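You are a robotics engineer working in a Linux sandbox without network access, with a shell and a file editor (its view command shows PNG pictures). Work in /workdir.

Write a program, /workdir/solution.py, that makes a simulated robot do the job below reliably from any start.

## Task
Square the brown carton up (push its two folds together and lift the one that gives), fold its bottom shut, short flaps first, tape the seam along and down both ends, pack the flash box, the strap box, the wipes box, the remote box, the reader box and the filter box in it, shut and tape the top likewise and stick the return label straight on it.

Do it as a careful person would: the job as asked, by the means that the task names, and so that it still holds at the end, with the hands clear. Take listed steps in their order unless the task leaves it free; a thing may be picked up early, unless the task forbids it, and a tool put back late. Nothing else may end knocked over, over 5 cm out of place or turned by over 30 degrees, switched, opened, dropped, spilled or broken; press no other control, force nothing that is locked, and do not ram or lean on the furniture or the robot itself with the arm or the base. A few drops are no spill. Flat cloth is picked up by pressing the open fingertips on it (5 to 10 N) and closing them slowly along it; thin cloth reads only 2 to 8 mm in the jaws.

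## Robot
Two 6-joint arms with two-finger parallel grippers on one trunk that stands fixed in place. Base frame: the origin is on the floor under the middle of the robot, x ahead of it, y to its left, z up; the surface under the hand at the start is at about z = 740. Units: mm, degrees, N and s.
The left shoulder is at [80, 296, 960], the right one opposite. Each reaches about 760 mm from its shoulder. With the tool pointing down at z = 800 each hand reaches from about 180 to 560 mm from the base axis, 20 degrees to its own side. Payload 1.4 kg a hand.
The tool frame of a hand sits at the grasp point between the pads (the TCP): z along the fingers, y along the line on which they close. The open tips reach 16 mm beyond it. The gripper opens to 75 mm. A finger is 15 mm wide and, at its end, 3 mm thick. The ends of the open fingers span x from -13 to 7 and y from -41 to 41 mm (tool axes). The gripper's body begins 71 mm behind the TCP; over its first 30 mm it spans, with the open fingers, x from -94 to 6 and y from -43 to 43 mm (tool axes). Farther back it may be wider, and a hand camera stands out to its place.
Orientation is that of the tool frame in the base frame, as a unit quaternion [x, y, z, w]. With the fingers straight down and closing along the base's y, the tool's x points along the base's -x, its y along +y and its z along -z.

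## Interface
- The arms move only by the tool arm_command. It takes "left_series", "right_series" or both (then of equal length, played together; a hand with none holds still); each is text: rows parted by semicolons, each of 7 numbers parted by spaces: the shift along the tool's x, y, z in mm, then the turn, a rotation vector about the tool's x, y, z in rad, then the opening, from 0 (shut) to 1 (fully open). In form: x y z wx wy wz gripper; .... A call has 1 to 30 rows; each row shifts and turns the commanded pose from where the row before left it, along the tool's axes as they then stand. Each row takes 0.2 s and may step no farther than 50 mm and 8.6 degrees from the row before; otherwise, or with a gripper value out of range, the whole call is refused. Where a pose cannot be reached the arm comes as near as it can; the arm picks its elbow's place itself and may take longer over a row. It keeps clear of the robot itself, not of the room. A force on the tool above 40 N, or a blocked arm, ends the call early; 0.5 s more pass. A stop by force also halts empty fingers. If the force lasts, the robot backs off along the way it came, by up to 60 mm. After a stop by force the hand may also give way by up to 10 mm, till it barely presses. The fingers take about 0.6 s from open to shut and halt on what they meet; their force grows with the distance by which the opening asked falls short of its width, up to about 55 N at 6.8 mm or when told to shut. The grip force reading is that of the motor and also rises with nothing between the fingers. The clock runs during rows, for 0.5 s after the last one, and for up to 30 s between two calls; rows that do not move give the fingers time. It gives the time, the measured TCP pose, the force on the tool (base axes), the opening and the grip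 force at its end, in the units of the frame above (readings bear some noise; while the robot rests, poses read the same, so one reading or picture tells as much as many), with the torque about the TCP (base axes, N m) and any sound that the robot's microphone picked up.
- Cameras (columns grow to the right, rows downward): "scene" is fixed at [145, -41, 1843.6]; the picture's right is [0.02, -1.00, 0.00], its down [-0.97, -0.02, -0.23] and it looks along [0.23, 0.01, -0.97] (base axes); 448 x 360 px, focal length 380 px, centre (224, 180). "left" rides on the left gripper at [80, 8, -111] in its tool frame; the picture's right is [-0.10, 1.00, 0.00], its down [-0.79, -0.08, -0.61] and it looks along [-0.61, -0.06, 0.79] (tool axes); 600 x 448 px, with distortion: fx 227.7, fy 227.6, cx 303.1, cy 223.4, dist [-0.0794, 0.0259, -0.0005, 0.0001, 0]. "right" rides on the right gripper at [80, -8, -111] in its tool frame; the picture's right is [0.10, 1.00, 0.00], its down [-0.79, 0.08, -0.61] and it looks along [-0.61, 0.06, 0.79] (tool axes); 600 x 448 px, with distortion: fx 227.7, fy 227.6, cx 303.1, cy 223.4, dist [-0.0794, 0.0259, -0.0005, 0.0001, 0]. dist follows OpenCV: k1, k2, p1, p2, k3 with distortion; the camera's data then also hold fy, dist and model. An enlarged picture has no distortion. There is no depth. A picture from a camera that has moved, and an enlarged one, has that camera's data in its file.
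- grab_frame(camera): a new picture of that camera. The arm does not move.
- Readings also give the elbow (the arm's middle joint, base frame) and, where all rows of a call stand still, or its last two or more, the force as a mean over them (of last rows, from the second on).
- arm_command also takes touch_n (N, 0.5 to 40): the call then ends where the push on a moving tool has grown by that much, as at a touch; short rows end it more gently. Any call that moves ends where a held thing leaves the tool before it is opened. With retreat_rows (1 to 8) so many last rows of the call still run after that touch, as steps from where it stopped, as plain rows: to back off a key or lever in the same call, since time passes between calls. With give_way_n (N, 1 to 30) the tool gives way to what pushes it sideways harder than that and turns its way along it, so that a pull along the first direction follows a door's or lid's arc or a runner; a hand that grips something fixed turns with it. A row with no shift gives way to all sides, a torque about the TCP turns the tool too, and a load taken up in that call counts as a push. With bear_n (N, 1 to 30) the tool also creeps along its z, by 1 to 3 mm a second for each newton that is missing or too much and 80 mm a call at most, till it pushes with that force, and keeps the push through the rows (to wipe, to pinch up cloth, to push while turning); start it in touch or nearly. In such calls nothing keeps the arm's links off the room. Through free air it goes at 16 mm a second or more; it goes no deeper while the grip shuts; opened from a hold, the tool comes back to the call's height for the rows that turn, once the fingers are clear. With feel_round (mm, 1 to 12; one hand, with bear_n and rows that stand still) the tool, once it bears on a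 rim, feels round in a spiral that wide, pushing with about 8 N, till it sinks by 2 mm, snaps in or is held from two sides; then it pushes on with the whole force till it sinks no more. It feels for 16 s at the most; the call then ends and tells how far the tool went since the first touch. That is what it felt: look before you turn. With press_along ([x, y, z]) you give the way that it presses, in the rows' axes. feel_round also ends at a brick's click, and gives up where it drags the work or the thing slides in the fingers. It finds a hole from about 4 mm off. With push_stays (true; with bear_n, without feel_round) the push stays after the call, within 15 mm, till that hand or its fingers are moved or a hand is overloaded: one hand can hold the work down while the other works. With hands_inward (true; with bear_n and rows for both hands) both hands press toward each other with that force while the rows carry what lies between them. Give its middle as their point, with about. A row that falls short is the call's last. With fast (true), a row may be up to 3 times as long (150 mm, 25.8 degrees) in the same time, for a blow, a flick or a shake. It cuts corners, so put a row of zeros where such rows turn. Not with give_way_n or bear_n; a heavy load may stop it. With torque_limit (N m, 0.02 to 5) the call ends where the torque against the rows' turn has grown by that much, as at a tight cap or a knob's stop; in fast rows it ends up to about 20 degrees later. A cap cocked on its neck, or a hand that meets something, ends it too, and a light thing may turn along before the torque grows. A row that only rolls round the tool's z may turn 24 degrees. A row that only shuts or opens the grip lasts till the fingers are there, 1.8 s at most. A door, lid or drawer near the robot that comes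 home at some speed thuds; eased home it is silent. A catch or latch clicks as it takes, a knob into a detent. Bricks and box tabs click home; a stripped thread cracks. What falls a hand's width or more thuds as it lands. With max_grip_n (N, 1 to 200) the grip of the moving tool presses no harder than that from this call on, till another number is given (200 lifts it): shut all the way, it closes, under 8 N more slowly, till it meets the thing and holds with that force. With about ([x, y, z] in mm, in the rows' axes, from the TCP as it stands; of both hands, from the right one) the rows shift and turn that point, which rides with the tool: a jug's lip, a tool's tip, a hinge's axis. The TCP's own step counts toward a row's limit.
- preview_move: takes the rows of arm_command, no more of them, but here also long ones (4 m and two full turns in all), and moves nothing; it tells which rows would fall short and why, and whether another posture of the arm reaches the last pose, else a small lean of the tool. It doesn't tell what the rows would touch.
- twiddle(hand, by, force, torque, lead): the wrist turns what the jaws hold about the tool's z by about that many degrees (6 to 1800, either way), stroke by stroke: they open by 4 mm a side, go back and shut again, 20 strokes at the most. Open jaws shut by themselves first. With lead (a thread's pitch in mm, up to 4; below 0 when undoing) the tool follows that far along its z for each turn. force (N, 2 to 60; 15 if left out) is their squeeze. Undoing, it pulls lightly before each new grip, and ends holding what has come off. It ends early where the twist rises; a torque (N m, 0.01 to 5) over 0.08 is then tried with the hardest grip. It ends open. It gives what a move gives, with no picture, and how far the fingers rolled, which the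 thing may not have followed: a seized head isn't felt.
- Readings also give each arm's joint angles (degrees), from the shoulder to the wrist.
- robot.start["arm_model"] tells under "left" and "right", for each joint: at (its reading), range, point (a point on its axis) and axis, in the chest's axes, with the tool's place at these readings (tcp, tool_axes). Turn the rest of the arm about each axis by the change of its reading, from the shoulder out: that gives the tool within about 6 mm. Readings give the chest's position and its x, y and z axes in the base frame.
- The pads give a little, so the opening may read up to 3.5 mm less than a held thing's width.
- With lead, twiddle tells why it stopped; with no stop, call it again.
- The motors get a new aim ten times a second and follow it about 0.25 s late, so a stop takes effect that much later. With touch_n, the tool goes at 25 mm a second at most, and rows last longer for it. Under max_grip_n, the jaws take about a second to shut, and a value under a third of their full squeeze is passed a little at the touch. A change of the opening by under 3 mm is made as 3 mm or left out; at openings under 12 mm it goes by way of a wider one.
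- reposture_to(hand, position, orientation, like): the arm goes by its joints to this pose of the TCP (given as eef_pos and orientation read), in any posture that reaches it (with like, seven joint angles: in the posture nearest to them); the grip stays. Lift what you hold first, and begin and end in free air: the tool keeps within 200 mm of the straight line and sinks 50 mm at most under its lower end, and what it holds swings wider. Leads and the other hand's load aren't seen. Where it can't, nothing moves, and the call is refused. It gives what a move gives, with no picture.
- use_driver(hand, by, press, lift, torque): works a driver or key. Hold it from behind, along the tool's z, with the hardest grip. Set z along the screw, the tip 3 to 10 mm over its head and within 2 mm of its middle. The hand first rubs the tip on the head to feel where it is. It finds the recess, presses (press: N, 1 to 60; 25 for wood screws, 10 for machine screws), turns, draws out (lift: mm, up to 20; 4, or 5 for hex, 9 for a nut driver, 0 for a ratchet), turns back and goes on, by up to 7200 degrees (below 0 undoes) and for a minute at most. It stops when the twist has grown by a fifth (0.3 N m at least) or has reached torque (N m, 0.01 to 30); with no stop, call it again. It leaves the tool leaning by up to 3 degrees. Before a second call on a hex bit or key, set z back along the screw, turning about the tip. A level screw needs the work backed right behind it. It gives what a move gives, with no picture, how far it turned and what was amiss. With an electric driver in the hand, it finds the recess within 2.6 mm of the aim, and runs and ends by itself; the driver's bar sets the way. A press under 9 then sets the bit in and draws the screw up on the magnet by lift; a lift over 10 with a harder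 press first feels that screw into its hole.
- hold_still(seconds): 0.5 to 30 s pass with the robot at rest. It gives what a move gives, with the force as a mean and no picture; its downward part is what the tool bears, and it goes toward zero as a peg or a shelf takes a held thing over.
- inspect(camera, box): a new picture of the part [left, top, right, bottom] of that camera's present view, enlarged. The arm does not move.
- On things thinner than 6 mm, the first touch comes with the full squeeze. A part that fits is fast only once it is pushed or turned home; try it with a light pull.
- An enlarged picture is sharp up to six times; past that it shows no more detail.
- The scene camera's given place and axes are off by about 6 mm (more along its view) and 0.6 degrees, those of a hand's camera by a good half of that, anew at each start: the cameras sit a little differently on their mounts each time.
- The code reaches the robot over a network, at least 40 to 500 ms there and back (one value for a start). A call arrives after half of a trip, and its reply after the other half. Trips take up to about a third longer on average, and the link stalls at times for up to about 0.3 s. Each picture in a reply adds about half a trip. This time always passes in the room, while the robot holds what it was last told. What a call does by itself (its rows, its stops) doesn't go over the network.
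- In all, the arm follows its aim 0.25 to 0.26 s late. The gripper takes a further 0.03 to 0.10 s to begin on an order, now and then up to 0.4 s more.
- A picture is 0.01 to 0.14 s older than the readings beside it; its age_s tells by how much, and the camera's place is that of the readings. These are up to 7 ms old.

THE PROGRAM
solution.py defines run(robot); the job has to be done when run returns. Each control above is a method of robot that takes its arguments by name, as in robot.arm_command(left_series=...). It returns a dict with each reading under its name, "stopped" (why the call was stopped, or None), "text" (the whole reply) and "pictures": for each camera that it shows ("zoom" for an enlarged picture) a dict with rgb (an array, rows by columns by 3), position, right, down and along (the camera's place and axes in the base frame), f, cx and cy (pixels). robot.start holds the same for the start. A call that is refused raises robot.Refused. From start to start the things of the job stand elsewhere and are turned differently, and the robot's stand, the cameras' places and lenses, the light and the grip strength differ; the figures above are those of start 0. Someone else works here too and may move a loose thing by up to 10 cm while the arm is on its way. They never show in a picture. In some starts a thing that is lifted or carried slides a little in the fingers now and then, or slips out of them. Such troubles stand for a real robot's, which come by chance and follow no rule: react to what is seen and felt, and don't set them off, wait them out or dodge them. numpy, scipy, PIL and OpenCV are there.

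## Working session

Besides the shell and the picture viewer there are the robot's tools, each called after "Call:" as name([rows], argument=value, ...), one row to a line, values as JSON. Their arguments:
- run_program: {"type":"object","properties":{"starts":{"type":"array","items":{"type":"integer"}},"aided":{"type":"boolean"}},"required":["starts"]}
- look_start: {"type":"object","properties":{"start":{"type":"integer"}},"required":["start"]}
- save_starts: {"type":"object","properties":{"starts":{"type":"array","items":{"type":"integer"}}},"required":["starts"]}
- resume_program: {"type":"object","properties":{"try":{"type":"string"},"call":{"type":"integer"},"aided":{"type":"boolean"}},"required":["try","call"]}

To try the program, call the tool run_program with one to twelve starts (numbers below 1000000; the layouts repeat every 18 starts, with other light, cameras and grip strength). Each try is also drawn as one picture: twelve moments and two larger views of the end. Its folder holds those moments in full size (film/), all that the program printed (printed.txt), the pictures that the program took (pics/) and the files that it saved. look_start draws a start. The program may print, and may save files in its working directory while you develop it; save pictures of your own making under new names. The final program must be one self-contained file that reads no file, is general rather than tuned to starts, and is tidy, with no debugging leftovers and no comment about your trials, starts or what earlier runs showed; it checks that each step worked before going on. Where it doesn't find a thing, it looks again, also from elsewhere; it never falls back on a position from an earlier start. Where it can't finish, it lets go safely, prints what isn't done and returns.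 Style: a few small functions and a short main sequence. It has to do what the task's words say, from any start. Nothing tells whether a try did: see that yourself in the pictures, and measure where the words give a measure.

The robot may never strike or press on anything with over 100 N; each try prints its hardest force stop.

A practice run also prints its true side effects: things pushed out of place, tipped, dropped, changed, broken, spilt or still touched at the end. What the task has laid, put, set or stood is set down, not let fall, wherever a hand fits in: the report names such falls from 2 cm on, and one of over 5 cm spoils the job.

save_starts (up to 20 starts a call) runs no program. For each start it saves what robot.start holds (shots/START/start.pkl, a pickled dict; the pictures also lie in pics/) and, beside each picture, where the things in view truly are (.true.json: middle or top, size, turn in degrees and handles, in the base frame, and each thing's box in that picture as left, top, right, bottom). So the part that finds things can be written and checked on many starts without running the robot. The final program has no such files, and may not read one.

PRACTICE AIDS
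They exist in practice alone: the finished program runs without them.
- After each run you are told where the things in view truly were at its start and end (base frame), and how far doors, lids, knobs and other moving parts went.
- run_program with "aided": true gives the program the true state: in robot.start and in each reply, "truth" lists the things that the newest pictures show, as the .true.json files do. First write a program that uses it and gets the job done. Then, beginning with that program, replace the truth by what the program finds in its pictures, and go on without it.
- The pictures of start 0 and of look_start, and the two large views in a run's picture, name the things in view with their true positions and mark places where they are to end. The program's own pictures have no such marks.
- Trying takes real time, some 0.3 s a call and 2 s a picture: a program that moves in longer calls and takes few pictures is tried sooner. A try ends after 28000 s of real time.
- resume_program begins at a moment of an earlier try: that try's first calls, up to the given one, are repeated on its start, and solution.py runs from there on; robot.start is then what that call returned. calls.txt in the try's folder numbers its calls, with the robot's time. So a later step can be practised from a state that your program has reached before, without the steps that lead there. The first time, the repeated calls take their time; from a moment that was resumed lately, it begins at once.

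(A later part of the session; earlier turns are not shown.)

Call:
run_program(starts=[110,216,16,53,30,112,114,118,119,120,121,122], aided=true)

```text
start 110: the program ran to its end; ended at 877 s after 408 calls; force stops 0; side effects: none; picture: runs/139_start110/film.png
truly, at the start (base frame, mm): brown carton middle [422.0, 66.0, 742.0], turned -112.0 degrees; flash box middle [509.0, 360.0, 764.0], turned -89.0 degrees; brown carton inside top [381.0, 83.0, 818.0], turned -112.0 degrees; strap box middle [511.0, 270.0, 760.0], turned -89.0 degrees; wipes box middle [304.0, 356.0, 758.0], turned -89.0 degrees; remote box middle [298.0, 266.0, 757.0], turned -89.0 degrees; reader box middle [401.0, 268.0, 755.0], turned -89.0 degrees; filter box middle [404.0, 358.0, 754.0], turned -89.0 degrees; return label middle [491.0, -486.0, 815.0], turned -99.0 degrees; brown carton back bottom flap middle [283.0, -39.0, 751.0], turned to 0.0 degrees (shut 90.0, open 0.0); brown carton back wall middle [365.0, -73.0, 751.0], turned to 178.0 degrees (shut 90.0, open 0.0); brown carton front bottom flap middle [340.0, 100.0, 742.0], turned to 0.0 degrees (shut 90.0, open 0.0); brown carton left bottom flap middle [357.0, 131.0, 748.0], turned to 0.0 degrees (shut 90.0, open 0.0); loan tray middle [405.0, 314.0, 746.0], turned -89.0 degrees; brown carton left wall middle [435.0, 98.0, 748.0], turned to 2.0 degrees (shut 90.0, open 0.0); brown carton back top flap middle [447.0, -107.0, 751.0], turned to 0.0 degrees (shut 90.0, open 0.0)
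truly, at the end (base frame, mm): brown carton middle [452.0, -30.0, 742.0], turned -106.0 degrees; flash box middle [509.0, 360.0, 764.0], turned -89.0 degrees; brown carton inside top [409.0, -18.0, 818.0], turned -106.0 degrees; strap box middle [511.0, 270.0, 760.0], turned -89.0 degrees; wipes box middle [304.0, 356.0, 758.0], turned -89.0 degrees; remote box middle [298.0, 266.0, 757.0], turned -89.0 degrees; reader box middle [401.0, 268.0, 755.0], turned -89.0 degrees; filter box middle [404.0, 358.0, 754.0], turned -89.0 degrees; return label middle [491.0, -486.0, 815.0], turned -99.0 degrees; brown carton right wall middle [421.0, -139.0, 819.0], turned to 89.1 degrees (shut 90.0, open 0.0); brown carton right top flap middle [502.0, -162.0, 818.0], turned to -0.0 degrees (shut 90.0, open 0.0); brown carton right bottom flap middle [339.0, -115.0, 818.0], turned to 0.2 degrees (shut 90.0, open 0.0); brown carton back wall middle [451.0, -32.0, 895.0], turned to 90.9 degrees (shut 90.0, open 0.0); brown carton back top flap middle [537.0, -57.0, 895.0], turned to 0.0 degrees (shut 90.0, open 0.0); brown carton back bottom flap middle [366.0, -8.0, 894.0], turned to 1.5 degrees (shut 90.0, open 0.0); brown carton front top flap middle [537.0, -55.0, 742.0], turned to 0.6 degrees (shut 90.0, open 0.0)
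truly, parts that move: brown carton back bottom flap turns from 90 (shut) to 0 (open) degrees: 0 at the start, 0 to 1.6 on the way, 1.5 at the end; brown carton back wall turns from 90 (shut) to 0 (open) degrees: 178 at the start, 45 to 178 on the way, 90.9 at the end; brown carton front bottom flap turns from 90 (shut) to 0 (open) degrees: 0 at the start, 0 to 0.1 on the way, 0.1 at the end; brown carton left bottom flap turns from 90 (shut) to 0 (open) degrees: 0 at the start, 0 to 0 on the way, 0 at the end; brown carton left wall turns from 90 (shut) to 0 (open) degrees: 2 at the start, 2 to 100.3 on the way, 89.1 at the end; brown carton back top flap turns from 90 (shut) to 0 (open) degrees: 0 at the start, 0 to 0 on the way, 0 at the end; brown carton front top flap turns from 90 (shut) to 0 (open) degrees: 0 at the start, 0 to 0.6 on the way, 0.6 at the end; brown carton left top flap turns from 90 (shut) to 0 (open) degrees: 0 at the start, 0 to 0 on the way, 0 at the end

start 216: the program ran to its end; ended at 1637 s after 779 calls; force stops 0; side effects: none; picture: runs/139_start216/film.png
truly, at the start (base frame, mm): brown carton middle [400.0, 5.0, 742.0], turned -90.0 degrees; flash box middle [530.0, 314.0, 764.0], turned -90.0 degrees; brown carton inside top [355.0, 5.0, 818.0], turned -90.0 degrees; strap box middle [530.0, 224.0, 760.0], turned -90.0 degrees; wipes box middle [325.0, 314.0, 758.0], turned -90.0 degrees; remote box middle [317.0, 224.0, 757.0], turned -90.0 degrees; reader box middle [420.0, 224.0, 755.0], turned -90.0 degrees; filter box middle [425.0, 314.0, 754.0], turned -90.0 degrees; return label middle [474.0, -510.0, 815.0], turned -90.0 degrees; brown carton front bottom flap middle [311.0, 5.0,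 742.0], turned to 0.0 degrees (shut 90.0, open 0.0); brown carton left bottom flap middle [315.0, 40.0, 748.0], turned to 0.0 degrees (shut 90.0, open 0.0); brown carton back bottom flap middle [311.0, -145.0, 751.0], turned to 0.0 degrees (shut 90.0, open 0.0); loan tray middle [425.0, 270.0, 746.0], turned -90.0 degrees; brown carton left wall middle [400.0, 40.0, 748.0], turned to 2.0 degrees (shut 90.0, open 0.0); brown carton back wall middle [400.0, -145.0, 751.0], turned to 178.0 degrees (shut 90.0, open 0.0); brown carton left top flap middle [485.0, 40.0, 748.0], turned to 0.0 degrees (shut 90.0, open 0.0)
truly, at the end (base frame, mm): brown carton middle [404.0, 91.0, 792.0], turned 19.0 degrees; return label middle [428.0, -9.0, 845.0], turned -71.0 degrees; red tape gun middle [430.0, -356.0, 769.0], turned 10.0 degrees; label feeder middle [500.0, -510.0, 777.0], turned -90.0 degrees; loan tray middle [425.0, 270.0, 746.0], turned -90.0 degrees
truly, parts that move: brown carton front bottom flap turns from 90 (shut) to 0 (open) degrees: 0 at the start, -1.5 to 90.4 on the way, 90 at the end; brown carton left bottom flap turns from 90 (shut) to 0 (open) degrees: 0 at the start, 0 to 145.3 on the way, 89.7 at the end; brown carton back bottom flap turns from 90 (shut) to 0 (open) degrees: 0 at the start, -1.5 to 90.4 on the way, 90 at the end; brown carton left wall turns from 90 (shut) to 0 (open) degrees: 2 at the start, 2 to 109.8 on the way, 87.9 at the end; brown carton back wall turns from 90 (shut) to 0 (open) degrees: 178 at the start, 45 to 178 on the way, 92.1 at the end; brown carton left top flap turns from 90 (shut) to 0 (open) degrees: 0 at the start, 0 to 109.1 on the way, 89.9 at the end; brown carton front top flap turns from 90 (shut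) to 0 (open) degrees: 0 at the start, -2.4 to 90.4 on the way, 90.2 at the end; brown carton back top flap turns from 90 (shut) to 0 (open) degrees: 0 at the start, -1.7 to 90.4 on the way, 90.2 at the end

start 16: the program ran to its end; ended at 1594 s after 863 calls; force stops 0; side effects: none; picture: runs/139_start16/film.png
truly, at the start (base frame, mm): brown carton middle [500.0, 48.0, 742.0], turned -92.0 degrees; flash box middle [553.0, 377.0, 764.0], turned -85.0 degrees; brown carton inside top [455.0, 49.0, 818.0], turned -92.0 degrees; strap box middle [562.0, 287.0, 760.0], turned -85.0 degrees; wipes box middle [349.0, 358.0, 758.0], turned -85.0 degrees; remote box middle [350.0, 267.0, 757.0], turned -85.0 degrees; reader box middle [452.0, 277.0, 755.0], turned -85.0 degrees; filter box middle [449.0, 367.0, 754.0], turned -85.0 degrees; return label middle [540.0, -485.0, 815.0], turned -71.0 degrees; brown carton back bottom flap middle [407.0, -100.0, 751.0], turned to 0.0 degrees (shut 90.0, open 0.0); brown carton front bottom flap middle [411.0, 50.0, 742.0], turned to 0.0 degrees (shut 90.0, open 0.0); loan tray middle [453.0, 323.0, 746.0], turned -85.0 degrees; brown carton left bottom flap middle [416.0, 85.0, 748.0], turned to 0.0 degrees (shut 90.0, open 0.0); brown carton back wall middle [496.0, -102.0, 751.0], turned to 178.0 degrees (shut 90.0, open 0.0); brown carton left wall middle [501.0, 83.0, 748.0], turned to 2.0 degrees (shut 90.0, open 0.0); brown carton back top flap middle [585.0, -104.0, 751.0], turned to 0.0 degrees (shut 90.0, open 0.0)
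truly, at the end (base frame, mm): brown carton middle [380.0, 96.0, 792.0], turned 21.0 degrees; return label middle [410.0, -10.0, 845.0], turned -71.0 degrees; loan tray middle [453.0, 323.0, 746.0], turned -85.0 degrees
truly, parts that move: brown carton back bottom flap turns from 90 (shut) to 0 (open) degrees: 0 at the start, -1.5 to 90.3 on the way, 90 at the end; brown carton front bottom flap turns from 90 (shut) to 0 (open) degrees: 0 at the start, -1.5 to 90.4 on the way, 90 at the end; brown carton left bottom flap turns from 90 (shut) to 0 (open) degrees: 0 at the start, 0 to 144.8 on the way, 89.7 at the end; brown carton back wall turns from 90 (shut) to 0 (open) degrees: 178 at the start, 45 to 178 on the way, 92.1 at the end; brown carton left wall turns from 90 (shut) to 0 (open) degrees: 2 at the start, 2 to 112.8 on the way, 87.9 at the end; brown carton back top flap turns from 90 (shut) to 0 (open) degrees: 0 at the start, -1.7 to 90.4 on the way, 90.1 at the end; brown carton front top flap turns from 90 (shut) to 0 (open) degrees: 0 at the start, -0.7 to 90.4 on the way, 90.2 at the end; brown carton left top flap turns from 90 (shut) to 0 (open) degrees: 0 at the start, -1.9 to 109.1 on the way, 89.8 at the end

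start 53: the program ran to its end; ended at 1515 s after 796 calls; force stops 0; side effects: rt carton back is still touched; rt carton left top is still touched; rt carton back top is still touched; picture: runs/139_start53/film.png
truly, at the start (base frame, mm): brown carton middle [371.0, 156.0, 742.0], turned -94.0 degrees; flash box middle [522.0, 470.0, 764.0], turned -86.0 degrees; brown carton inside top [326.0, 159.0, 818.0], turned -94.0 degrees; strap box middle [529.0, 380.0, 760.0], turned -86.0 degrees; wipes box middle [318.0, 454.0, 758.0], turned -86.0 degrees; remote box middle [317.0, 364.0, 757.0], turned -86.0 degrees; reader box middle [419.0, 372.0, 755.0], turned -86.0 degrees; filter box middle [417.0, 462.0, 754.0], turned -86.0 degrees; return label middle [423.0, -415.0, 815.0], turned -67.0 degrees; brown carton back bottom flap middle [272.0, 12.0, 751.0], turned to 0.0 degrees (shut 90.0, open 0.0); brown carton back wall middle [361.0, 6.0, 751.0], turned to 178.0 degrees (shut 90.0, open 0.0); brown carton front bottom flap middle [282.0, 162.0, 742.0], turned to 0.0 degrees (shut 90.0, open 0.0); brown carton left bottom flap middle [288.0, 197.0, 748.0], turned to 0.0 degrees (shut 90.0, open 0.0); brown carton left wall middle [373.0, 191.0, 748.0], turned to 2.0 degrees (shut 90.0, open 0.0); brown carton back top flap middle [449.0, 0.0, 751.0], turned to 0.0 degrees (shut 90.0, open 0.0); brown carton front top flap middle [459.0, 150.0, 742.0], turned to 0.0 degrees (shut 90.0, open 0.0)
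truly, at the end (base frame, mm): brown carton middle [491.0, 112.0, 792.0], turned -24.0 degrees; remote box middle [398.0, 21.0, 800.0], turned 63.0 degrees; return label middle [423.0, -415.0, 815.0], turned -67.0 degrees; brown carton back top flap middle [438.0, 4.0, 860.0], turned to 62.8 degrees (shut 90.0, open 0.0); brown carton left top flap middle [388.0, 73.0, 827.0], turned to 109.0 degrees (shut 90.0, open 0.0); brown carton left wall middle [356.0, 89.0, 792.0], turned to 91.1 degrees (shut 90.0, open 0.0); brown carton back wall middle [424.0, -27.0, 792.0], turned to 88.9 degrees (shut 90.0, open 0.0); brown carton front top flap middle [490.0, 112.0, 881.0], turned to 0.7 degrees (shut 90.0, open 0.0); brown carton left bottom flap middle [390.0, 72.0, 745.0], turned to 89.7 degrees (shut 90.0, open 0.0); brown carton right top flap middle [525.0, 13.0, 839.0], turned to 89.7 degrees (shut 90.0, open 0.0); carton leaflet middle [748.0, 104.0, 873.0], turned -83.0 degrees; loan tray middle [421.0, 418.0, 746.0], turned -86.0 degrees; red tape gun middle [573.0, -307.0, 769.0], turned -75.0 degrees; label feeder middle [447.0, -405.0, 777.0], turned -67.0 degrees
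truly, parts that move: brown carton back bottom flap turns from 90 (shut) to 0 (open) degrees: 0 at the start, 0 to 90.3 on the way, 90 at the end; brown carton back wall turns from 90 (shut) to 0 (open) degrees: 178 at the start, 45 to 178 on the way, 88.9 at the end; brown carton front bottom flap turns from 90 (shut) to 0 (open) degrees: 0 at the start, 0 to 90.4 on the way, 90 at the end; brown carton left bottom flap turns from 90 (shut) to 0 (open) degrees: 0 at the start, 0 to 143.3 on the way, 89.7 at the end; brown carton left wall turns from 90 (shut) to 0 (open) degrees: 2 at the start, 2 to 110.6 on the way, 91.1 at the end; brown carton back top flap turns from 90 (shut) to 0 (open) degrees: 0 at the start, -1 to 62.8 on the way, 62.8 at the end; brown carton front top flap turns from 90 (shut) to 0 (open) degrees: 0 at the start, -3 to 1.6 on the way, 0.7 at the end; brown carton left top flap turns from 90 (shut) to 0 (open) degrees: 0 at the start, -1.5 to 109.1 on the way, 109 at the end

start 30: the program ran to its end; ended at 1557 s after 798 calls; force stops 0; side effects: none; picture: runs/139_start30/film.png
truly, at the start (base frame, mm): brown carton middle [397.0, 62.0, 742.0], turned -71.0 degrees; flash box middle [584.0, 364.0, 764.0], turned -90.0 degrees; brown carton inside top [355.0, 47.0, 818.0], turned -71.0 degrees; strap box middle [584.0, 274.0, 760.0], turned -90.0 degrees; wipes box middle [379.0, 365.0, 758.0], turned -90.0 degrees; remote box middle [371.0, 275.0, 757.0], turned -90.0 degrees; reader box middle [474.0, 274.0, 755.0], turned -90.0 degrees; filter box middle [479.0, 364.0, 754.0], turned -90.0 degrees; return label middle [549.0, -477.0, 815.0], turned -111.0 degrees; brown carton front bottom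 flap middle [313.0, 33.0, 742.0], turned to 0.0 degrees (shut 90.0, open 0.0); brown carton left bottom flap middle [305.0, 67.0, 748.0], turned to 0.0 degrees (shut 90.0, open 0.0); brown carton back bottom flap middle [362.0, -109.0, 751.0], turned to 0.0 degrees (shut 90.0, open 0.0); brown carton left wall middle [385.0, 95.0, 748.0], turned to 2.0 degrees (shut 90.0, open 0.0); brown carton back wall middle [446.0, -80.0, 751.0], turned to 178.0 degrees (shut 90.0, open 0.0); brown carton left top flap middle [466.0, 123.0, 748.0], turned to 0.0 degrees (shut 90.0, open 0.0); brown carton front top flap middle [481.0, 91.0, 742.0], turned to 0.0 degrees (shut 90.0, open 0.0)
truly, at the end (base frame, mm): brown carton middle [384.0, 94.0, 792.0], turned 21.0 degrees; return label middle [416.0, -6.0, 845.0], turned -66.0 degrees; loan tray middle [479.0, 320.0, 746.0], turned -90.0 degrees
truly, parts that move: brown carton front bottom flap turns from 90 (shut) to 0 (open) degrees: 0 at the start, 0 to 90.4 on the way, 90 at the end; brown carton left bottom flap turns from 90 (shut) to 0 (open) degrees: 0 at the start, 0 to 147.1 on the way, 89.7 at the end; brown carton back bottom flap turns from 90 (shut) to 0 (open) degrees: 0 at the start, -0.2 to 90.4 on the way, 90 at the end; brown carton left wall turns from 90 (shut) to 0 (open) degrees: 2 at the start, 2 to 112.7 on the way, 87.6 at the end; brown carton back wall turns from 90 (shut) to 0 (open) degrees: 178 at the start, 45 to 178 on the way, 92.4 at the end; brown carton left top flap turns from 90 (shut) to 0 (open) degrees: 0 at the start, -1.4 to 109.1 on the way, 89.9 at the end; brown carton front top flap turns from 90 (shut) to 0 (open) degrees: 0 at the start, -1.8 to 90.4 on the way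, 90.2 at the end; brown carton back top flap turns from 90 (shut) to 0 (open) degrees: 0 at the start, -1.3 to 90.5 on the way, 90.2 at the end

start 112: the program ran to its end; ended at 1507 s after 785 calls; force stops 0; side effects: none; picture: runs/139_start112/film.png
truly, at the start (base frame, mm): brown carton middle [455.0, 44.0, 742.0], turned -73.0 degrees; flash box middle [601.0, 347.0, 764.0], turned -86.0 degrees; brown carton inside top [413.0, 31.0, 818.0], turned -73.0 degrees; strap box middle [607.0, 257.0, 760.0], turned -86.0 degrees; wipes box middle [396.0, 333.0, 758.0], turned -86.0 degrees; remote box middle [394.0, 243.0, 757.0], turned -86.0 degrees; reader box middle [497.0, 250.0, 755.0], turned -86.0 degrees; filter box middle [496.0, 340.0, 754.0], turned -86.0 degrees; return label middle [566.0, -476.0, 815.0], turned -99.0 degrees; brown carton back bottom flap middle [415.0, -126.0, 751.0], turned to 0.0 degrees (shut 90.0, open 0.0); brown carton front bottom flap middle [370.0, 17.0, 742.0], turned to 0.0 degrees (shut 90.0, open 0.0); brown carton left bottom flap middle [364.0, 52.0, 748.0], turned to 0.0 degrees (shut 90.0, open 0.0); brown carton back wall middle [500.0, -99.0, 751.0], turned to 178.0 degrees (shut 90.0, open 0.0); brown carton left wall middle [445.0, 77.0, 748.0], turned to 2.0 degrees (shut 90.0, open 0.0); brown carton back top flap middle [585.0, -73.0, 751.0], turned to 0.0 degrees (shut 90.0, open 0.0); loan tray middle [499.0, 296.0, 746.0], turned -86.0 degrees
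truly, at the end (base frame, mm): brown carton middle [421.0, 81.0, 792.0], turned 18.0 degrees; return label middle [442.0, -23.0, 845.0], turned -71.0 degrees; loan tray middle [499.0, 296.0, 746.0], turned -86.0 degrees
truly, parts that move: brown carton back bottom flap turns from 90 (shut) to 0 (open) degrees: 0 at the start, -1.5 to 90.4 on the way, 90 at the end; brown carton front bottom flap turns from 90 (shut) to 0 (open) degrees: 0 at the start, -1.5 to 90.4 on the way, 90 at the end; brown carton left bottom flap turns from 90 (shut) to 0 (open) degrees: 0 at the start, 0 to 143.9 on the way, 89.7 at the end; brown carton back wall turns from 90 (shut) to 0 (open) degrees: 178 at the start, 45 to 178 on the way, 91.8 at the end; brown carton left wall turns from 90 (shut) to 0 (open) degrees: 2 at the start, 2 to 111.6 on the way, 88.2 at the end; brown carton back top flap turns from 90 (shut) to 0 (open) degrees: 0 at the start, -1.1 to 90.5 on the way, 90.1 at the end; brown carton front top flap turns from 90 (shut) to 0 (open) degrees: 0 at the start, -0.9 to 90.4 on the way, 90.2 at the end; brown carton left top flap turns from 90 (shut) to 0 (open) degrees: 0 at the start, 0 to 109.1 on the way, 89.8 at the end

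start 114: the program ran to its end; ended at 1640 s after 793 calls; force stops 0; side effects: none; picture: runs/139_start114/film.png
truly, at the start (base frame, mm): brown carton middle [424.0, -20.0, 742.0], turned -99.0 degrees; flash box middle [603.0, 273.0, 764.0], turned -94.0 degrees; brown carton inside top [380.0, -13.0, 818.0], turned -99.0 degrees; strap box middle [597.0, 183.0, 760.0], turned -94.0 degrees; wipes box middle [398.0, 287.0, 758.0], turned -94.0 degrees; remote box middle [384.0, 197.0, 757.0], turned -94.0 degrees; reader box middle [487.0, 190.0, 755.0], turned -94.0 degrees; filter box middle [498.0, 280.0, 754.0], turned -94.0 degrees; return label middle [549.0, -546.0, 815.0], turned -94.0 degrees; brown carton back bottom flap middle [312.0, -154.0, 751.0], turned to 0.0 degrees (shut 90.0, open 0.0); brown carton back wall middle [400.0, -168.0, 751.0], turned to 178.0 degrees (shut 90.0, open 0.0); brown carton front bottom flap middle [337.0, -6.0, 742.0], turned to 0.0 degrees (shut 90.0, open 0.0); brown carton left bottom flap middle [346.0, 28.0, 748.0], turned to 0.0 degrees (shut 90.0, open 0.0); brown carton left wall middle [430.0, 14.0, 748.0], turned to 2.0 degrees (shut 90.0, open 0.0); brown carton back top flap middle [488.0, -183.0, 751.0], turned to 0.0 degrees (shut 90.0, open 0.0); brown carton front top flap middle [512.0, -35.0, 742.0], turned to 0.0 degrees (shut 90.0, open 0.0)
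truly, at the end (base frame, mm): brown carton middle [406.0, 75.0, 792.0], turned 18.0 degrees; return label middle [430.0, -26.0, 845.0], turned -72.0 degrees; red tape gun middle [482.0, -353.0, 769.0], turned 1.0 degrees
truly, parts that move: brown carton back bottom flap turns from 90 (shut) to 0 (open) degrees: 0 at the start, 0 to 90.3 on the way, 90 at the end; brown carton back wall turns from 90 (shut) to 0 (open) degrees: 178 at the start, 45 to 178 on the way, 92.5 at the end; brown carton front bottom flap turns from 90 (shut) to 0 (open) degrees: 0 at the start, 0 to 90.3 on the way, 90 at the end; brown carton left bottom flap turns from 90 (shut) to 0 (open) degrees: 0 at the start, 0 to 145.4 on the way, 89.7 at the end; brown carton left wall turns from 90 (shut) to 0 (open) degrees: 2 at the start, 2 to 104.5 on the way, 87.5 at the end; brown carton back top flap turns from 90 (shut) to 0 (open) degrees: 0 at the start, -1.5 to 90.4 on the way, 90.2 at the end; brown carton front top flap turns from 90 (shut) to 0 (open) degrees: 0 at the start, -1.7 to 90.4 on the way, 90.2 at the end; brown carton left top flap turns from 90 (shut) to 0 (open) degrees: 0 at the start, -0.8 to 109 on the way, 89.9 at the end

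start 118: the program ran to its end; ended at 1395 s after 810 calls; force stops 0; side effects: none; picture: runs/139_start118/film.png
truly, at the start (base frame, mm): brown carton middle [409.0, 175.0, 742.0], turned -71.0 degrees; flash box middle [580.0, 514.0, 764.0], turned -90.0 degrees; brown carton inside top [367.0, 161.0, 818.0], turned -71.0 degrees; strap box middle [580.0, 424.0, 760.0], turned -90.0 degrees; wipes box middle [375.0, 514.0, 758.0], turned -90.0 degrees; remote box middle [367.0, 424.0, 757.0], turned -90.0 degrees; reader box middle [470.0, 424.0, 755.0], turned -90.0 degrees; filter box middle [475.0, 514.0, 754.0], turned -90.0 degrees; return label middle [576.0, -346.0, 815.0], turned -118.0 degrees; brown carton back bottom flap middle [375.0, 4.0, 751.0], turned to 0.0 degrees (shut 90.0, open 0.0); brown carton front bottom flap middle [325.0, 146.0, 742.0], turned to 0.0 degrees (shut 90.0, open 0.0); brown carton left bottom flap middle [317.0, 180.0, 748.0], turned to 0.0 degrees (shut 90.0, open 0.0); brown carton left wall middle [397.0, 208.0, 748.0], turned to 2.0 degrees (shut 90.0, open 0.0); brown carton back wall middle [459.0, 34.0, 751.0], turned to 178.0 degrees (shut 90.0, open 0.0); loan tray middle [475.0, 470.0, 746.0], turned -90.0 degrees; brown carton left top flap middle [477.0, 237.0, 748.0], turned to 0.0 degrees (shut 90.0, open 0.0)
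truly, at the end (base frame, mm): brown carton middle [371.0, 133.0, 792.0], turned 23.0 degrees; return label middle [406.0, 35.0, 845.0], turned -64.0 degrees; loan tray middle [475.0, 470.0, 746.0], turned -90.0 degrees
truly, parts that move: brown carton back bottom flap turns from 90 (shut) to 0 (open) degrees: 0 at the start, -0.8 to 90.4 on the way, 90 at the end; brown carton front bottom flap turns from 90 (shut) to 0 (open) degrees: 0 at the start, -0.7 to 90.3 on the way, 90 at the end; brown carton left bottom flap turns from 90 (shut) to 0 (open) degrees: 0 at the start, 0 to 146 on the way, 89.7 at the end; brown carton left wall turns from 90 (shut) to 0 (open) degrees: 2 at the start, 2 to 110.8 on the way, 87.4 at the end; brown carton back wall turns from 90 (shut) to 0 (open) degrees: 178 at the start, 45 to 178 on the way, 92.6 at the end; brown carton left top flap turns from 90 (shut) to 0 (open) degrees: 0 at the start, -1.4 to 109.1 on the way, 89.8 at the end; brown carton back top flap turns from 90 (shut) to 0 (open) degrees: 0 at the start, -1.2 to 90.3 on the way, 90.2 at the end; brown carton front top flap turns from 90 (shut) to 0 (open) degrees: 0 at the start, -0.9 to 90.3 on the way, 90.1 at the end

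start 119: the program ran to its end; ended at 347 s after 189 calls; force stops 0; side effects: none; picture: runs/139_start119/film.png
truly, at the start (base frame, mm): brown carton middle [514.0, 215.0, 742.0], turned -68.0 degrees; flash box middle [635.0, 508.0, 764.0], turned -91.0 degrees; brown carton inside top [473.0, 198.0, 818.0], turned -68.0 degrees; strap box middle [634.0, 418.0, 760.0], turned -91.0 degrees; wipes box middle [430.0, 511.0, 758.0], turned -91.0 degrees; remote box middle [421.0, 422.0, 757.0], turned -91.0 degrees; reader box middle [524.0, 420.0, 755.0], turned -91.0 degrees; filter box middle [530.0, 510.0, 754.0], turned -91.0 degrees; return label middle [624.0, -329.0, 815.0], turned -89.0 degrees; brown carton back bottom flap middle [489.0, 42.0, 751.0], turned to 0.0 degrees (shut 90.0, open 0.0); brown carton front bottom flap middle [432.0, 181.0, 742.0], turned to 0.0 degrees (shut 90.0, open 0.0); brown carton left bottom flap middle [422.0, 215.0, 748.0], turned to 0.0 degrees (shut 90.0, open 0.0); brown carton right bottom flap middle [506.0, 11.0, 744.0], turned to -0.0 degrees (shut 90.0, open 0.0); brown carton back wall middle [571.0, 76.0, 751.0], turned to 178.0 degrees (shut 90.0, open 0.0); red tape gun middle [514.0, -129.0, 769.0], turned 7.0 degrees; brown carton left wall middle [501.0, 247.0, 748.0], turned to 2.0 degrees (shut 90.0, open 0.0)
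truly, at the end (base frame, mm): brown carton middle [514.0, 215.0, 742.0], turned -68.0 degrees; flash box middle [635.0, 508.0, 764.0], turned -91.0 degrees; brown carton inside top [473.0, 198.0, 818.0], turned -68.0 degrees; strap box middle [634.0, 418.0, 760.0], turned -91.0 degrees; wipes box middle [430.0, 511.0, 758.0], turned -91.0 degrees; remote box middle [421.0, 422.0, 757.0], turned -91.0 degrees; reader box middle [524.0, 420.0, 755.0], turned -91.0 degrees; filter box middle [530.0, 510.0, 754.0], turned -91.0 degrees; return label middle [624.0, -329.0, 815.0], turned -89.0 degrees; red tape gun middle [513.0, -130.0, 769.0], turned 6.0 degrees; brown carton right wall middle [584.0, 43.0, 744.0], turned to 2.0 degrees (shut 90.0, open 0.0); brown carton right bottom flap middle [506.0, 11.0, 744.0], turned to -0.0 degrees (shut 90.0, open 0.0); brown carton right top flap middle [663.0, 76.0, 744.0], turned to -0.0 degrees (shut 90.0, open 0.0); brown carton back wall middle [571.0, 76.0, 751.0], turned to 178.0 degrees (shut 90.0, open 0.0); brown carton back bottom flap middle [489.0, 42.0, 751.0], turned to 0.0 degrees (shut 90.0, open 0.0); brown carton back top flap middle [653.0, 110.0, 751.0], turned to 0.0 degrees (shut 90.0, open 0.0)
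truly, parts that move: brown carton back bottom flap turns from 90 (shut) to 0 (open) degrees: 0 at the start, 0 to 0 on the way, 0 at the end; brown carton front bottom flap turns from 90 (shut) to 0 (open) degrees: 0 at the start, 0 to 0 on the way, 0 at the end; brown carton left bottom flap turns from 90 (shut) to 0 (open) degrees: 0 at the start, 0 to 0 on the way, 0 at the end; brown carton right bottom flap turns from 90 (shut) to 0 (open) degrees: -0 at the start, -0 to -0 on the way, -0 at the end; brown carton back wall turns from 90 (shut) to 0 (open) degrees: 178 at the start, 178 to 178 on the way, 178 at the end; brown carton left wall turns from 90 (shut) to 0 (open) degrees: 2 at the start, 2 to 2 on the way, 2 at the end; brown carton left top flap turns from 90 (shut) to 0 (open) degrees: 0 at the start, 0 to 0 on the way, 0 at the end; brown carton front top flap turns from 90 (shut) to 0 (open) degrees: 0 at the start, 0 to 0 on the way, 0 at the end

start 120: the program ran to its end; ended at 1462 s after 852 calls; force stops 0; side effects: none; picture: runs/139_start120/film.png
truly, at the start (base frame, mm): brown carton middle [397.0, 62.0, 742.0], turned -71.0 degrees; flash box middle [584.0, 364.0, 764.0], turned -90.0 degrees; brown carton inside top [355.0, 47.0, 818.0], turned -71.0 degrees; strap box middle [584.0, 274.0, 760.0], turned -90.0 degrees; wipes box middle [379.0, 365.0, 758.0], turned -90.0 degrees; remote box middle [371.0, 275.0, 757.0], turned -90.0 degrees; reader box middle [474.0, 274.0, 755.0], turned -90.0 degrees; filter box middle [479.0, 364.0, 754.0], turned -90.0 degrees; return label middle [549.0, -477.0, 815.0], turned -111.0 degrees; brown carton back bottom flap middle [362.0, -109.0, 751.0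], turned to 0.0 degrees (shut 90.0, open 0.0); brown carton front bottom flap middle [313.0, 33.0, 742.0], turned to 0.0 degrees (shut 90.0, open 0.0); brown carton left bottom flap middle [305.0, 67.0, 748.0], turned to 0.0 degrees (shut 90.0, open 0.0); brown carton back wall middle [446.0, -80.0, 751.0], turned to 178.0 degrees (shut 90.0, open 0.0); brown carton left wall middle [385.0, 95.0, 748.0], turned to 2.0 degrees (shut 90.0, open 0.0); brown carton back top flap middle [530.0, -51.0, 751.0], turned to 0.0 degrees (shut 90.0, open 0.0); brown carton front top flap middle [481.0, 91.0, 742.0], turned to 0.0 degrees (shut 90.0, open 0.0)
truly, at the end (base frame, mm): brown carton middle [384.0, 94.0, 792.0], turned 22.0 degrees; return label middle [412.0, -10.0, 845.0], turned -68.0 degrees; loan tray middle [479.0, 320.0, 746.0], turned -90.0 degrees
truly, parts that move: brown carton back bottom flap turns from 90 (shut) to 0 (open) degrees: 0 at the start, -0.7 to 90.4 on the way, 90 at the end; brown carton front bottom flap turns from 90 (shut) to 0 (open) degrees: 0 at the start, 0 to 90.4 on the way, 90 at the end; brown carton left bottom flap turns from 90 (shut) to 0 (open) degrees: 0 at the start, 0 to 143.2 on the way, 89.7 at the end; brown carton back wall turns from 90 (shut) to 0 (open) degrees: 178 at the start, 45 to 178 on the way, 91.4 at the end; brown carton left wall turns from 90 (shut) to 0 (open) degrees: 2 at the start, 2 to 109.5 on the way, 88.6 at the end; brown carton back top flap turns from 90 (shut) to 0 (open) degrees: 0 at the start, -1.3 to 90.4 on the way, 90.2 at the end; brown carton front top flap turns from 90 (shut) to 0 (open) degrees: 0 at the start, -1.5 to 90.3 on the way, 90.2 at the end; brown carton left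 top flap turns from 90 (shut) to 0 (open) degrees: 0 at the start, -0.7 to 109.1 on the way, 89.9 at the end

start 121: the program ran to its end; ended at 1597 s after 927 calls; force stops 0; side effects: none; picture: runs/139_start121/film.png
truly, at the start (base frame, mm): brown carton middle [394.0, 127.0, 742.0], turned -93.0 degrees; flash box middle [515.0, 416.0, 764.0], turned -91.0 degrees; brown carton inside top [350.0, 129.0, 818.0], turned -93.0 degrees; strap box middle [514.0, 326.0, 760.0], turned -91.0 degrees; wipes box middle [310.0, 419.0, 758.0], turned -91.0 degrees; remote box middle [301.0, 329.0, 757.0], turned -91.0 degrees; reader box middle [404.0, 328.0, 755.0], turned -91.0 degrees; filter box middle [410.0, 418.0, 754.0], turned -91.0 degrees; return label middle [513.0, -462.0, 815.0], turned -56.0 degrees; brown carton back bottom flap middle [297.0, -18.0, 751.0], turned to 0.0 degrees (shut 90.0, open 0.0); brown carton back wall middle [386.0, -23.0, 751.0], turned to 178.0 degrees (shut 90.0, open 0.0); brown carton front bottom flap middle [305.0, 132.0, 742.0], turned to 0.0 degrees (shut 90.0, open 0.0); brown carton left bottom flap middle [311.0, 167.0, 748.0], turned to 0.0 degrees (shut 90.0, open 0.0); brown carton back top flap middle [474.0, -28.0, 751.0], turned to 0.0 degrees (shut 90.0, open 0.0); brown carton left wall middle [396.0, 162.0, 748.0], turned to 2.0 degrees (shut 90.0, open 0.0); loan tray middle [410.0, 374.0, 746.0], turned -91.0 degrees
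truly, at the end (base frame, mm): brown carton middle [394.0, 110.0, 792.0], turned 22.0 degrees; return label middle [422.0, 5.0, 845.0], turned -68.0 degrees; loan tray middle [410.0, 374.0, 746.0], turned -91.0 degrees; label feeder middle [534.0, -448.0, 777.0], turned -56.0 degrees; red tape gun middle [420.0, -249.0, 769.0], turned 7.0 degrees
truly, parts that move: brown carton back bottom flap turns from 90 (shut) to 0 (open) degrees: 0 at the start, 0 to 90.4 on the way, 90 at the end; brown carton back wall turns from 90 (shut) to 0 (open) degrees: 178 at the start, 45 to 178 on the way, 92.1 at the end; brown carton front bottom flap turns from 90 (shut) to 0 (open) degrees: 0 at the start, 0 to 90.4 on the way, 90 at the end; brown carton left bottom flap turns from 90 (shut) to 0 (open) degrees: 0 at the start, 0 to 144.8 on the way, 89.7 at the end; brown carton back top flap turns from 90 (shut) to 0 (open) degrees: 0 at the start, -1.4 to 90.4 on the way, 90.2 at the end; brown carton left wall turns from 90 (shut) to 0 (open) degrees: 2 at the start, 2 to 107.3 on the way, 87.9 at the end; brown carton front top flap turns from 90 (shut) to 0 (open) degrees: 0 at the start, -1.6 to 90.4 on the way, 90.2 at the end; brown carton left top flap turns from 90 (shut) to 0 (open) degrees: 0 at the start, -0.2 to 109.1 on the way, 89.9 at the end

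start 122: the program ran to its end; ended at 1623 s after 788 calls; force stops 0; side effects: none; picture: runs/139_start122/film.png
truly, at the start (base frame, mm): flash box middle [630.0, 364.0, 764.0], turned -90.0 degrees; brown carton inside top [485.0, 65.0, 818.0], turned -93.0 degrees; strap box middle [630.0, 274.0, 760.0], turned -90.0 degrees; wipes box middle [425.0, 364.0, 758.0], turned -90.0 degrees; remote box middle [417.0, 274.0, 757.0], turned -90.0 degrees; reader box middle [520.0, 274.0, 755.0], turned -90.0 degrees; filter box middle [525.0, 364.0, 754.0], turned -90.0 degrees; return label middle [617.0, -485.0, 815.0], turned -82.0 degrees; brown carton back bottom flap middle [433.0, -83.0, 751.0], turned to 0.0 degrees (shut 90.0, open 0.0); loan tray middle [525.0, 320.0, 746.0], turned -90.0 degrees; brown carton front bottom flap middle [441.0, 67.0, 742.0], turned to 0.0 degrees (shut 90.0, open 0.0); brown carton back wall middle [522.0, -87.0, 751.0], turned to 178.0 degrees (shut 90.0, open 0.0); brown carton left bottom flap middle [446.0, 102.0, 748.0], turned to 0.0 degrees (shut 90.0, open 0.0); red tape gun middle [497.0, -290.0, 769.0], turned 10.0 degrees; brown carton left wall middle [531.0, 98.0, 748.0], turned to 2.0 degrees (shut 90.0, open 0.0); brown carton back top flap middle [610.0, -91.0, 751.0], turned to 0.0 degrees (shut 90.0, open 0.0)
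truly, at the end (base frame, mm): brown carton middle [421.0, 72.0, 792.0], turned 17.0 degrees; return label middle [445.0, -30.0, 845.0], turned -73.0 degrees
truly, parts that move: brown carton back bottom flap turns from 90 (shut) to 0 (open) degrees: 0 at the start, -0.2 to 90.3 on the way, 90 at the end; brown carton front bottom flap turns from 90 (shut) to 0 (open) degrees: 0 at the start, 0 to 90.5 on the way, 90 at the end; brown carton back wall turns from 90 (shut) to 0 (open) degrees: 178 at the start, 45 to 178 on the way, 90.8 at the end; brown carton left bottom flap turns from 90 (shut) to 0 (open) degrees: 0 at the start, 0 to 142.9 on the way, 89.7 at the end; brown carton left wall turns from 90 (shut) to 0 (open) degrees: 2 at the start, 2 to 110.8 on the way, 89.2 at the end; brown carton back top flap turns from 90 (shut) to 0 (open) degrees: 0 at the start, -0.3 to 90.6 on the way, 90.2 at the end; brown carton front top flap turns from 90 (shut) to 0 (open) degrees: 0 at the start, -1.7 to 90.3 on the way, 90.2 at the end; brown carton left top flap turns from 90 (shut) to 0 (open) degrees: 0 at the start, 0 to 109.1 on the way, 89.9 at the end
```

```bash
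cd /workdir; W=330 tools/sm 139
```

```text
== 139_start110 last: square call 353 t=716.3 cpu 72 wall 701 | 0.68 rej 34
 after turn_gun: #255 t=497.6 square l p[417.6 152.4 746.9] e[0. -0. -0.] F[-0.5 0.9 -1.7] w0.0 stopped in row 21 (right hand): the arm was blocked (hand on something 
 after turn_gun: #255 t=497.6 square r p[415.9 -23.7 920.2] e[-0. -0. -0.] F[-0.5 -0.9 -0.9] w35.0 stopped in row 21 (right hand): the arm was blocked (hand on something 
 after turn_gun: #256 t=499.9 square l p[420.7 152.9 747.5] e[-0. 0. -0.] F[0.2 1.1 -0.8] w0.0 stopped in row 4 (right hand): the arm was blocked (hand on something 
 after turn_gun: #256 t=499.9 square r p[416.8 -24.8 920.4] e[0. 0. -0.] F[-0.5 -0.8 -0.6] w35.0 stopped in row 4 (right hand): the arm was blocked (hand on something 
 after turn_gun: #258 t=506.7 square l p[406.4 101.3 767.1] e[-0. 0. 0.] F[-0.9 0.8 0.4] w0.0 stopped in row 19 (right hand): the arm was blocked (hand on something 
 after turn_gun: #258 t=506.7 square r p[407.3 -89.5 918.3] e[0. -0. 0.] F[-0.3 -2. 0.4] w35.0 stopped in row 19 (right hand): the arm was blocked (hand on something 
 after turn_gun: FAIL expect:1682 < square:1758 < attempt:1995 the carton has not stayed square
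 after turn_gun: LIMIT approach/hover/travel left -3 [-45.4 34.2 154.8 -67.3 14.4 -121. ]
== 139_start112 last: stick_label call 785 t=1506.5 cpu 102 wall 1672 | 0.95 rej 8
== 139_start114 last: stick_label call 793 t=1640.3 cpu 99 wall 1712 | 0.94 rej 7
== 139_start118 last: stick_label call 810 t=1395.3 cpu 100 wall 1673 | 1.10 rej 7
 after shut_top: FAIL shut_long_flaps:1813 < seal:1819 < tape_top:1976 < attempt:1995 the long flaps do not shut
 after return_gun: MOVED@783 label feeder [563. -341. -28.] [566.7 -344.1 -28.2]
== 139_start119 last: prepare call 122 t=197.2 cpu 25 wall 213 | 1.08 rej 5
 after prepare: LIMIT approach/hover/travel right -48 [ 24.6 53.6 63.6 42.8 4.3 -166.3]
 after prepare: LIMIT take_gun_from_front/take/approach right -48 [ 24.7 53.2 64.3 42.5 4.3 -166.2]
 after prepare: LIMIT take_gun_from_front/take/approach right -49 [ 24.4 60.5 60.9 38.5 4.2 -166.5]
 after prepare: LIMIT turn_gun/take_gun_from_front/take right -49 [ 24.4 64.1 62.2 33.6 4.2 -166.5]
 after prepare: FAIL take:1605 < take_gun_from_front:1701 < turn_gun:1706 < attempt:1995 the tape gun is not in the jaws
 after prepare: LIMIT recover right -42 [ 25.7 64.5 61.7 33.8 6.8 -159.5]
 after prepare: LIMIT recover right -15 [ 32.7 78.2 5.3 84.1 20.3 -116.2]
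 after prepare: LIMIT withdraw/rest/travel right -8 [ 30.5 74.2 12. 80.1 19.9 -113.7]
== 139_start120 last: stick_label call 852 t=1461.9 cpu 108 wall 1639 | 1.11 rej 7
 after turn_gun: FAIL do:1554 < square:1753 < attempt:1995 a hand was stopped
== 139_start121 last: stick_label call 927 t=1596.5 cpu 111 wall 1732 | 0.91 rej 5
 after stand_up: FAIL true_up:1949 < attempt:1995 the carton is out of square
== 139_start122 last: stick_label call 788 t=1623.3 cpu 97 wall 1708 | 1.12 rej 4
== 139_start16 last: stick_label call 863 t=1594.2 cpu 107 wall 1826 | 0.99 rej 13
 after shut_top: FAIL seal:1831 < tape_top:1976 < attempt:1995 the tape has not gone on in one strip
== 139_start216 last: stick_label call 779 t=1636.5 cpu 96 wall 1768 | 0.98 rej 8
== 139_start30 last: stick_label call 798 t=1556.5 cpu 100 wall 1705 | 0.97 rej 8
 after flip_again: MOVED@401 flash box [582. 335. -1.] [578.2 363.5 -0.2]
== 139_start53 last: shut_top call 647 t=1219.1 cpu 91 wall 1339 | 1.03 rej 32
 after shut_top: FAIL shut_long_flaps:1813 < seal:1819 < tape_top:1976 < attempt:1995 the long flaps do not shut
 after shut_top: FAIL shut_long_flaps:1813 < seal:1819 < tape_top:1976 < attempt:1995 the long flaps do not shut
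 after shut_top: FAIL shut_long_flaps:1813 < seal:1819 < tape_top:1976 < attempt:1995 the long flaps do not shut
 after shut_top: EXC failed:144 < shut_long_flaps:1813 < seal:1819 < tape_top:1976 < attempt:1995 hooks.Enough: the long flaps do not shut
```

```bash
cd /workdir; for s in 53 118 30; do sed -n '/=== shut_top/,$p' runs/139_start$s/log.txt | grep -E 'seal/shut_long_flaps [lr]|FAIL|>>|approach/find carton' | sed 's/  */ /g; s/tape_top.seal.shut_long_flaps//' | cut -c1-170 | head -${N:-20} | tail -n +3; echo; done
```

```text
@673 shut_long_flaps/approach/find carton [450. 43.4 -23.2] in[459. 42. 748.] -24.0
@679 shut_long_flaps/approach/find carton [450. 39.4 -24.5] lbf=90 ltf=62 lw=91 rtf=90 in[459. 42. 748.] -24.0
#686 t=1285.3  l p[413.8 89. 825.7] e[-2.4 3.4 -0.3] F[-1.2 0.2 16.5] w0.0 q[-35 24 108 23 -10 -10] 
#687 t=1288.1  r p[399.2 -22.8 900.7] e[-5. 2.1 1.7] F[-0.2 -0.9 0.1] w62.4 q[24 14 129 -3 -22 60] 
#688 t=1292.9  l p[412.6 85. 826.1] e[-3.5 -0.5 0.1] F[1. 3.1 12.1] w0.0 q[-35 24 109 22 -9 -10] 
#688 t=1292.9  r p[423.1 26.5 868.2] e[-22.1 4.8 23.7] F[-3.6 -3.6 27.2] w62.0 q[31 31 98 28 -12 59] 
FAIL shut_long_flaps:1813 < seal:1819 < tape_top:1976 < attempt:1995 the long flaps do not shut
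>> btf=61 fbf=90 lbf=90 ltf=109 lw=91 in[459. 42. 748.] -24.0
@709 shut_long_flaps/approach/find carton [450. 43.9 -23.5] in[459. 42. 748.] -24.0
@715 shut_long_flaps/approach/find carton [451. 41.9 -24.5] btf=33 lbf=90 ltf=87 lw=91 rtf=90 in[459. 42. 748.] -24.0
#722 t=1357.5  l p[409.4 93.2 826.7] e[-7.7 5.1 0.7] F[-2.8 0.7 15.7] w0.0 q[-34 24 108 24 -9 -9] 
#723 t=1360.3  r p[399.7 -20.4 900.2] e[-5.6 2. 1.2] F[-0.1 -1.4 0. ] w61.9 q[24 14 128 -3 -22 60] 
#724 t=1365.1  l p[408.5 89.5 827.1] e[-8.7 1.4 1.1] F[1.2 3.4 14.8] w0.0 q[-35 23 109 23 -9 -9] 
#724 t=1365.1  r p[420.8 27.8 867.4] e[-25.4 3.6 22.9] F[-4.5 -3.7 27.2] w61.4 q[31 31 98 28 -12 59] 
FAIL shut_long_flaps:1813 < seal:1819 < tape_top:1976 < attempt:1995 the long flaps do not shut
>> btf=61 fbf=90 lbf=90 ltf=109 lw=91 rtf=90 in[459. 42. 748.] -24.0
@745 shut_long_flaps/approach/find carton [449.5 44.4 -23.2] in[459. 42. 748.] -24.0
@751 shut_long_flaps/approach/find carton [449.5 41.4 -25.2] btf=34 lbf=90 ltf=87 lw=91 rtf=90 in[459. 42. 748.] -24.0

@621 shut_long_flaps/approach/find carton [451.5 72.3 -23.2] lw=88 in[458. 72. 748.] -24.0
@627 shut_long_flaps/approach/find carton [450.5 73.3 -24.8] lbf=90 ltf=65 lw=88 rtf=91 in[458. 72. 748.] -24.0
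#634 t=1049.5  l p[411.8 121.3 824.7] e[-5.1 1.6 -1.3] F[-1.5 0.6 16.4] w0.0 q[-29 21 114 19 -5 -7] 
#635 t=1051.9  r p[403.7 8.4 899.3] e[-0.7 -0.8 0.3] F[-0.7 -1.9 -0.3] w61.7 q[28 15 127 -7 -18 62] 
#636 t=1056.6  l p[411. 117.8 825.1] e[-5.8 -1.9 -0.9] F[1.3 3.4 14.8] w0.0 q[-29 20 114 19 -4 -7] 
#636 t=1056.6  r p[427.3 57.4 865.4] e[-18.3 1.7 20.9] F[-3.3 -3.6 25.9] w61.5 q[35 32 96 24 -9 60] 
FAIL shut_long_flaps:1813 < seal:1819 < tape_top:1976 < attempt:1995 the long flaps do not shut
>> btf=62 fbf=90 lbf=90 ltf=109 lw=88 rtf=91 in[458. 72. 748.] -24.0
@651 shut_long_flaps/approach/find carton [450.5 74.3 -23.8] btf=32 lbf=90 ltf=82 lw=88 rtf=91 in[458. 72. 748.] -24.0
@657 shut_long_flaps/approach/find carton [450. 69.8 -21.8] bbf=90 btf=32 ltf=82 lw=88 rtf=91 in[458. 72. 748.] -24.0
#664 t=1107.9  l p[475.3 161.1 869.3] e[11.2 15.6 -3.7] F[0.6 3.9 1.6] w0.0 q[-10 20 108 18 17 -14] 
#664 t=1107.9  r p[434.6 47. 880.1] e[-11.1 -4.1 35.6] F[-6.2 -8.9 18. ] w62.2 q[32 32 94 26 -13 56] 
#665 t=1109.1  l p[473.6 157.7 870.9] e[5.9 2.9 -2.1] F[-1.8 0.8 0. ] w0.0 q[-10 21 108 18 19 -14] 
#665 t=1109.1  r p[436.5 53.8 842.4] e[-9.7 1.8 -2.1] F[0.4 1.2 15.3] w62.9 q[34 36 95 22 -10 57] 
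#666 t=1110.9  l p[470.9 155.8 892.6] e[6.1 8.4 -6.4] F[1. 1.4 1.1] w0.0 q[-10 19 105 24 18 -14] 
#667 t=1115.8  l p[440.4 101.6 847.3] e[16.2 7.5 2.8] F[1.7 3.5 9. ] w0.0 q[-6 33 109 12 50 -31] 
#667 t=1115.8  r p[437.5 52.4 841.9] e[-8.6 0.4 -2.6] F[0. 1. 15.1] w62.9 q[34 36 95 22 -10 57] 
#668 t=1118.8  l p[429.5 88. 845.2] e[21.8 16.4 0.2] F[1.9 8.9 15.6] w0.0 q[-7 37 106 16 56 -24] 

@643 shut_long_flaps/approach/find carton [447. -6.9 -24. ] in[449. -2. 748.] -25.0
@649 shut_long_flaps/approach/find carton [447.5 -4.4 -26.2] fbf=90 lbf=90 ltf=65 lw=88 rtf=95 in[449. -2. 748.] -25.0
#656 t=1238.0  l p[409. 46.6 827.7] e[-6.1 3.8 1.7] F[-3.1 0.1 17.2] w0.0 q[-39 30 100 28 -10 -10] 
#657 t=1240.6  r p[396.8 -70.6 896.9] e[-3. -3.3 -2.1] F[-1.5 -0.7 -0.1] w62.2 q[16 9 135 -4 -25 58] 
#658 t=1245.5  l p[407. 43.1 827.7] e[-8.1 0.3 1.7] F[1.6 4.2 14.7] w0.0 q[-39 30 100 28 -9 -9] 
#658 t=1245.5  r p[424.8 -22.5 841.9] e[-17.4 -0.5 -2.6] F[-3.3 -1.8 17.5] w62.6 q[26 28 109 20 -12 59] 
#659 t=1252.0  l p[486.1 106. 959.6] e[1. 0.2 1.6] F[0.3 -0.7 0.3] w0.0 q[-16 25 82 44 18 -10] 
#660 t=1254.6  l p[469.3 73.2 897.4] e[1. 1.5 -1.6] F[0.7 -0.5 0.5] w0.0 q[-21 26 94 29 16 -15] 
#661 t=1259.6  l p[440.8 28.5 849.4] e[17.1 6.7 4.9] F[0.5 4.4 9.7] w0.0 q[-17 39 101 11 47 -34] 
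#661 t=1259.6  r p[426.7 -23.2 842.9] e[-15.6 -1.3 -1.6] F[-2.3 -1.6 17.5] w62.6 q[26 28 109 20 -12 58] 
#662 t=1262.6  l p[419.3 8.4 847.8] e[13.9 7.7 2.8] F[1.7 2.1 13.8] w0.0 q[-19 43 97 15 54 -28] 
#663 t=1265.8  r p[418.6 -60.3 930.8] e[-3.2 2.9 -3.7] F[0.5 0.4 -1. ] w62.2 q[22 13 108 34 -12 55] 
@712 tip/approach/find carton [448. -6.9 -23. ] in[449. -2. 748.] -25.0
@718 tip/approach/find carton [446. -6.9 -23. ] bbf=90 btf=90 fbf=90 ftf=90 ltf=90 lw=88 rtf=95 in[449. -2. 748.] -25.0
```

```bash
cd /workdir; grep -E '^[@?C]' runs/139_start119/log.txt | sed 's/  */ /g' | cut -c1-170 | head -40
```

```text
@6 prepare/calibrate/survey table [300. 140. 0.] 
@6 prepare/calibrate/survey leaflet [786. 170. -12.] 
@6 prepare/calibrate/survey tray [521.5 479.6 -1. ] 
@6 prepare/calibrate/survey carton [534.4 154.2 22.8] off[-7.7 8.7 0.8]
@6 prepare/calibrate/survey tape gun [663.5 -51.1 -168. ] off[239.5 106.9 5. ]
@6 prepare/calibrate/survey label feeder [610.9 -322.3 2. ] off[-13.1 6.7 1. ]
CAL 1.08 119 3175 [6.4 -0.6 4.5 -0.7 0.2 0. ] [-0. 0.1 -0.2 -5.3 1.2 -0.5] [6.1 -2.4 -3. ] [-27.5 2.9 5.1] [-0.6 0.5 -0. 2.4 -0.7 -2.3] [1. -4.6 4.6] [1.2 -1.6 8.4] cpu 1
@105 prepare/survey table [302. 122. 0.] 
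@105 prepare/survey leaflet [789. 159. -11.5] 
@105 prepare/survey tray [523.4 461.8 -2. ] off[-5.6 -4.2 -1. ]
@105 prepare/survey carton [537.4 139.6 23. ] off[-4.7 -5.9 1. ]
@105 prepare/survey tape gun [666. -64.6 -168. ] off[242. 93.4 5. ]
@105 prepare/survey label feeder [614.7 -337.5 1.5] off[-9.3 -8.5 0.5]
@106 prepare/find tray [523.4 462.8 -1.5] off[-5.6 -3.2 -0.5]
@107 prepare/find tape gun [665.5 -66.6 -168. ] off[241.5 91.4 5. ]
@108 prepare/find label feeder [615.7 -337. 1. ] off[-8.3 -8. 0. ]
@109 prepare/find carton [536.4 140.6 23. ] off[-5.7 -4.9 1. ]
?110 prepare/find flash box rejected [515.4 414.8 -26. ] ['0.97/-0.13']
@111 prepare/find flash box [632.1 505.2 -2. ] off[-2.9 -2.8 -1. ]
?112 prepare/find strap box rejected [517.4 414.8 -1.8] ['0.96/-0.11']
@113 prepare/find strap box [629.2 415.4 -1.2] off[-4.8 -2.6 -0.2]
?114 prepare/find wipes box rejected [522.4 412.8 -2. ] ['0.97/0.02']
@115 prepare/find wipes box [425.4 511.2 -0.8] off[-4.6 0.2 0.2]
?116 prepare/find remote box rejected [523.4 507.8 -23. ] ['0.96/-0.21']
@117 prepare/find remote box [415.4 420.9 -1.2] off[-5.6 -1.1 -0.2]
?118 prepare/find reader box rejected [524.4 508.3 -18.5] ['0.95/-0.12']
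@119 prepare/find reader box [518.6 418.1 -1.5] off[-5.4 -1.9 -0.5]
@121 prepare/find filter box [525.2 507.6 -1. ] off[-4.8 -2.4 0. ]
@123 take/approach/find tape gun [666. -66.6 -168. ] off[242. 91.4 5. ]
@128 take/approach/find tape gun [664.5 -66.6 -168. ] off[240.5 91.4 5. ]
@142 take/approach/find tape gun [664. -65.6 -167. ] off[241. 93.4 6. ]
@147 take/approach/find tape gun [662.5 -66.6 -167. ] off[239.5 92.4 6. ]
@160 take/approach/find tape gun [663.5 -66.1 -167. ] off[241.5 92.9 6. ]
@165 take/approach/find tape gun [663. -67.1 -167. ] off[241. 91.9 6. ]
@178 take/approach/find tape gun [664. -68.1 -167.5] off[242. 88.9 6.5]
@183 take/approach/find tape gun [662.5 -68.1 -167.5] off[240.5 88.9 6.5]
```

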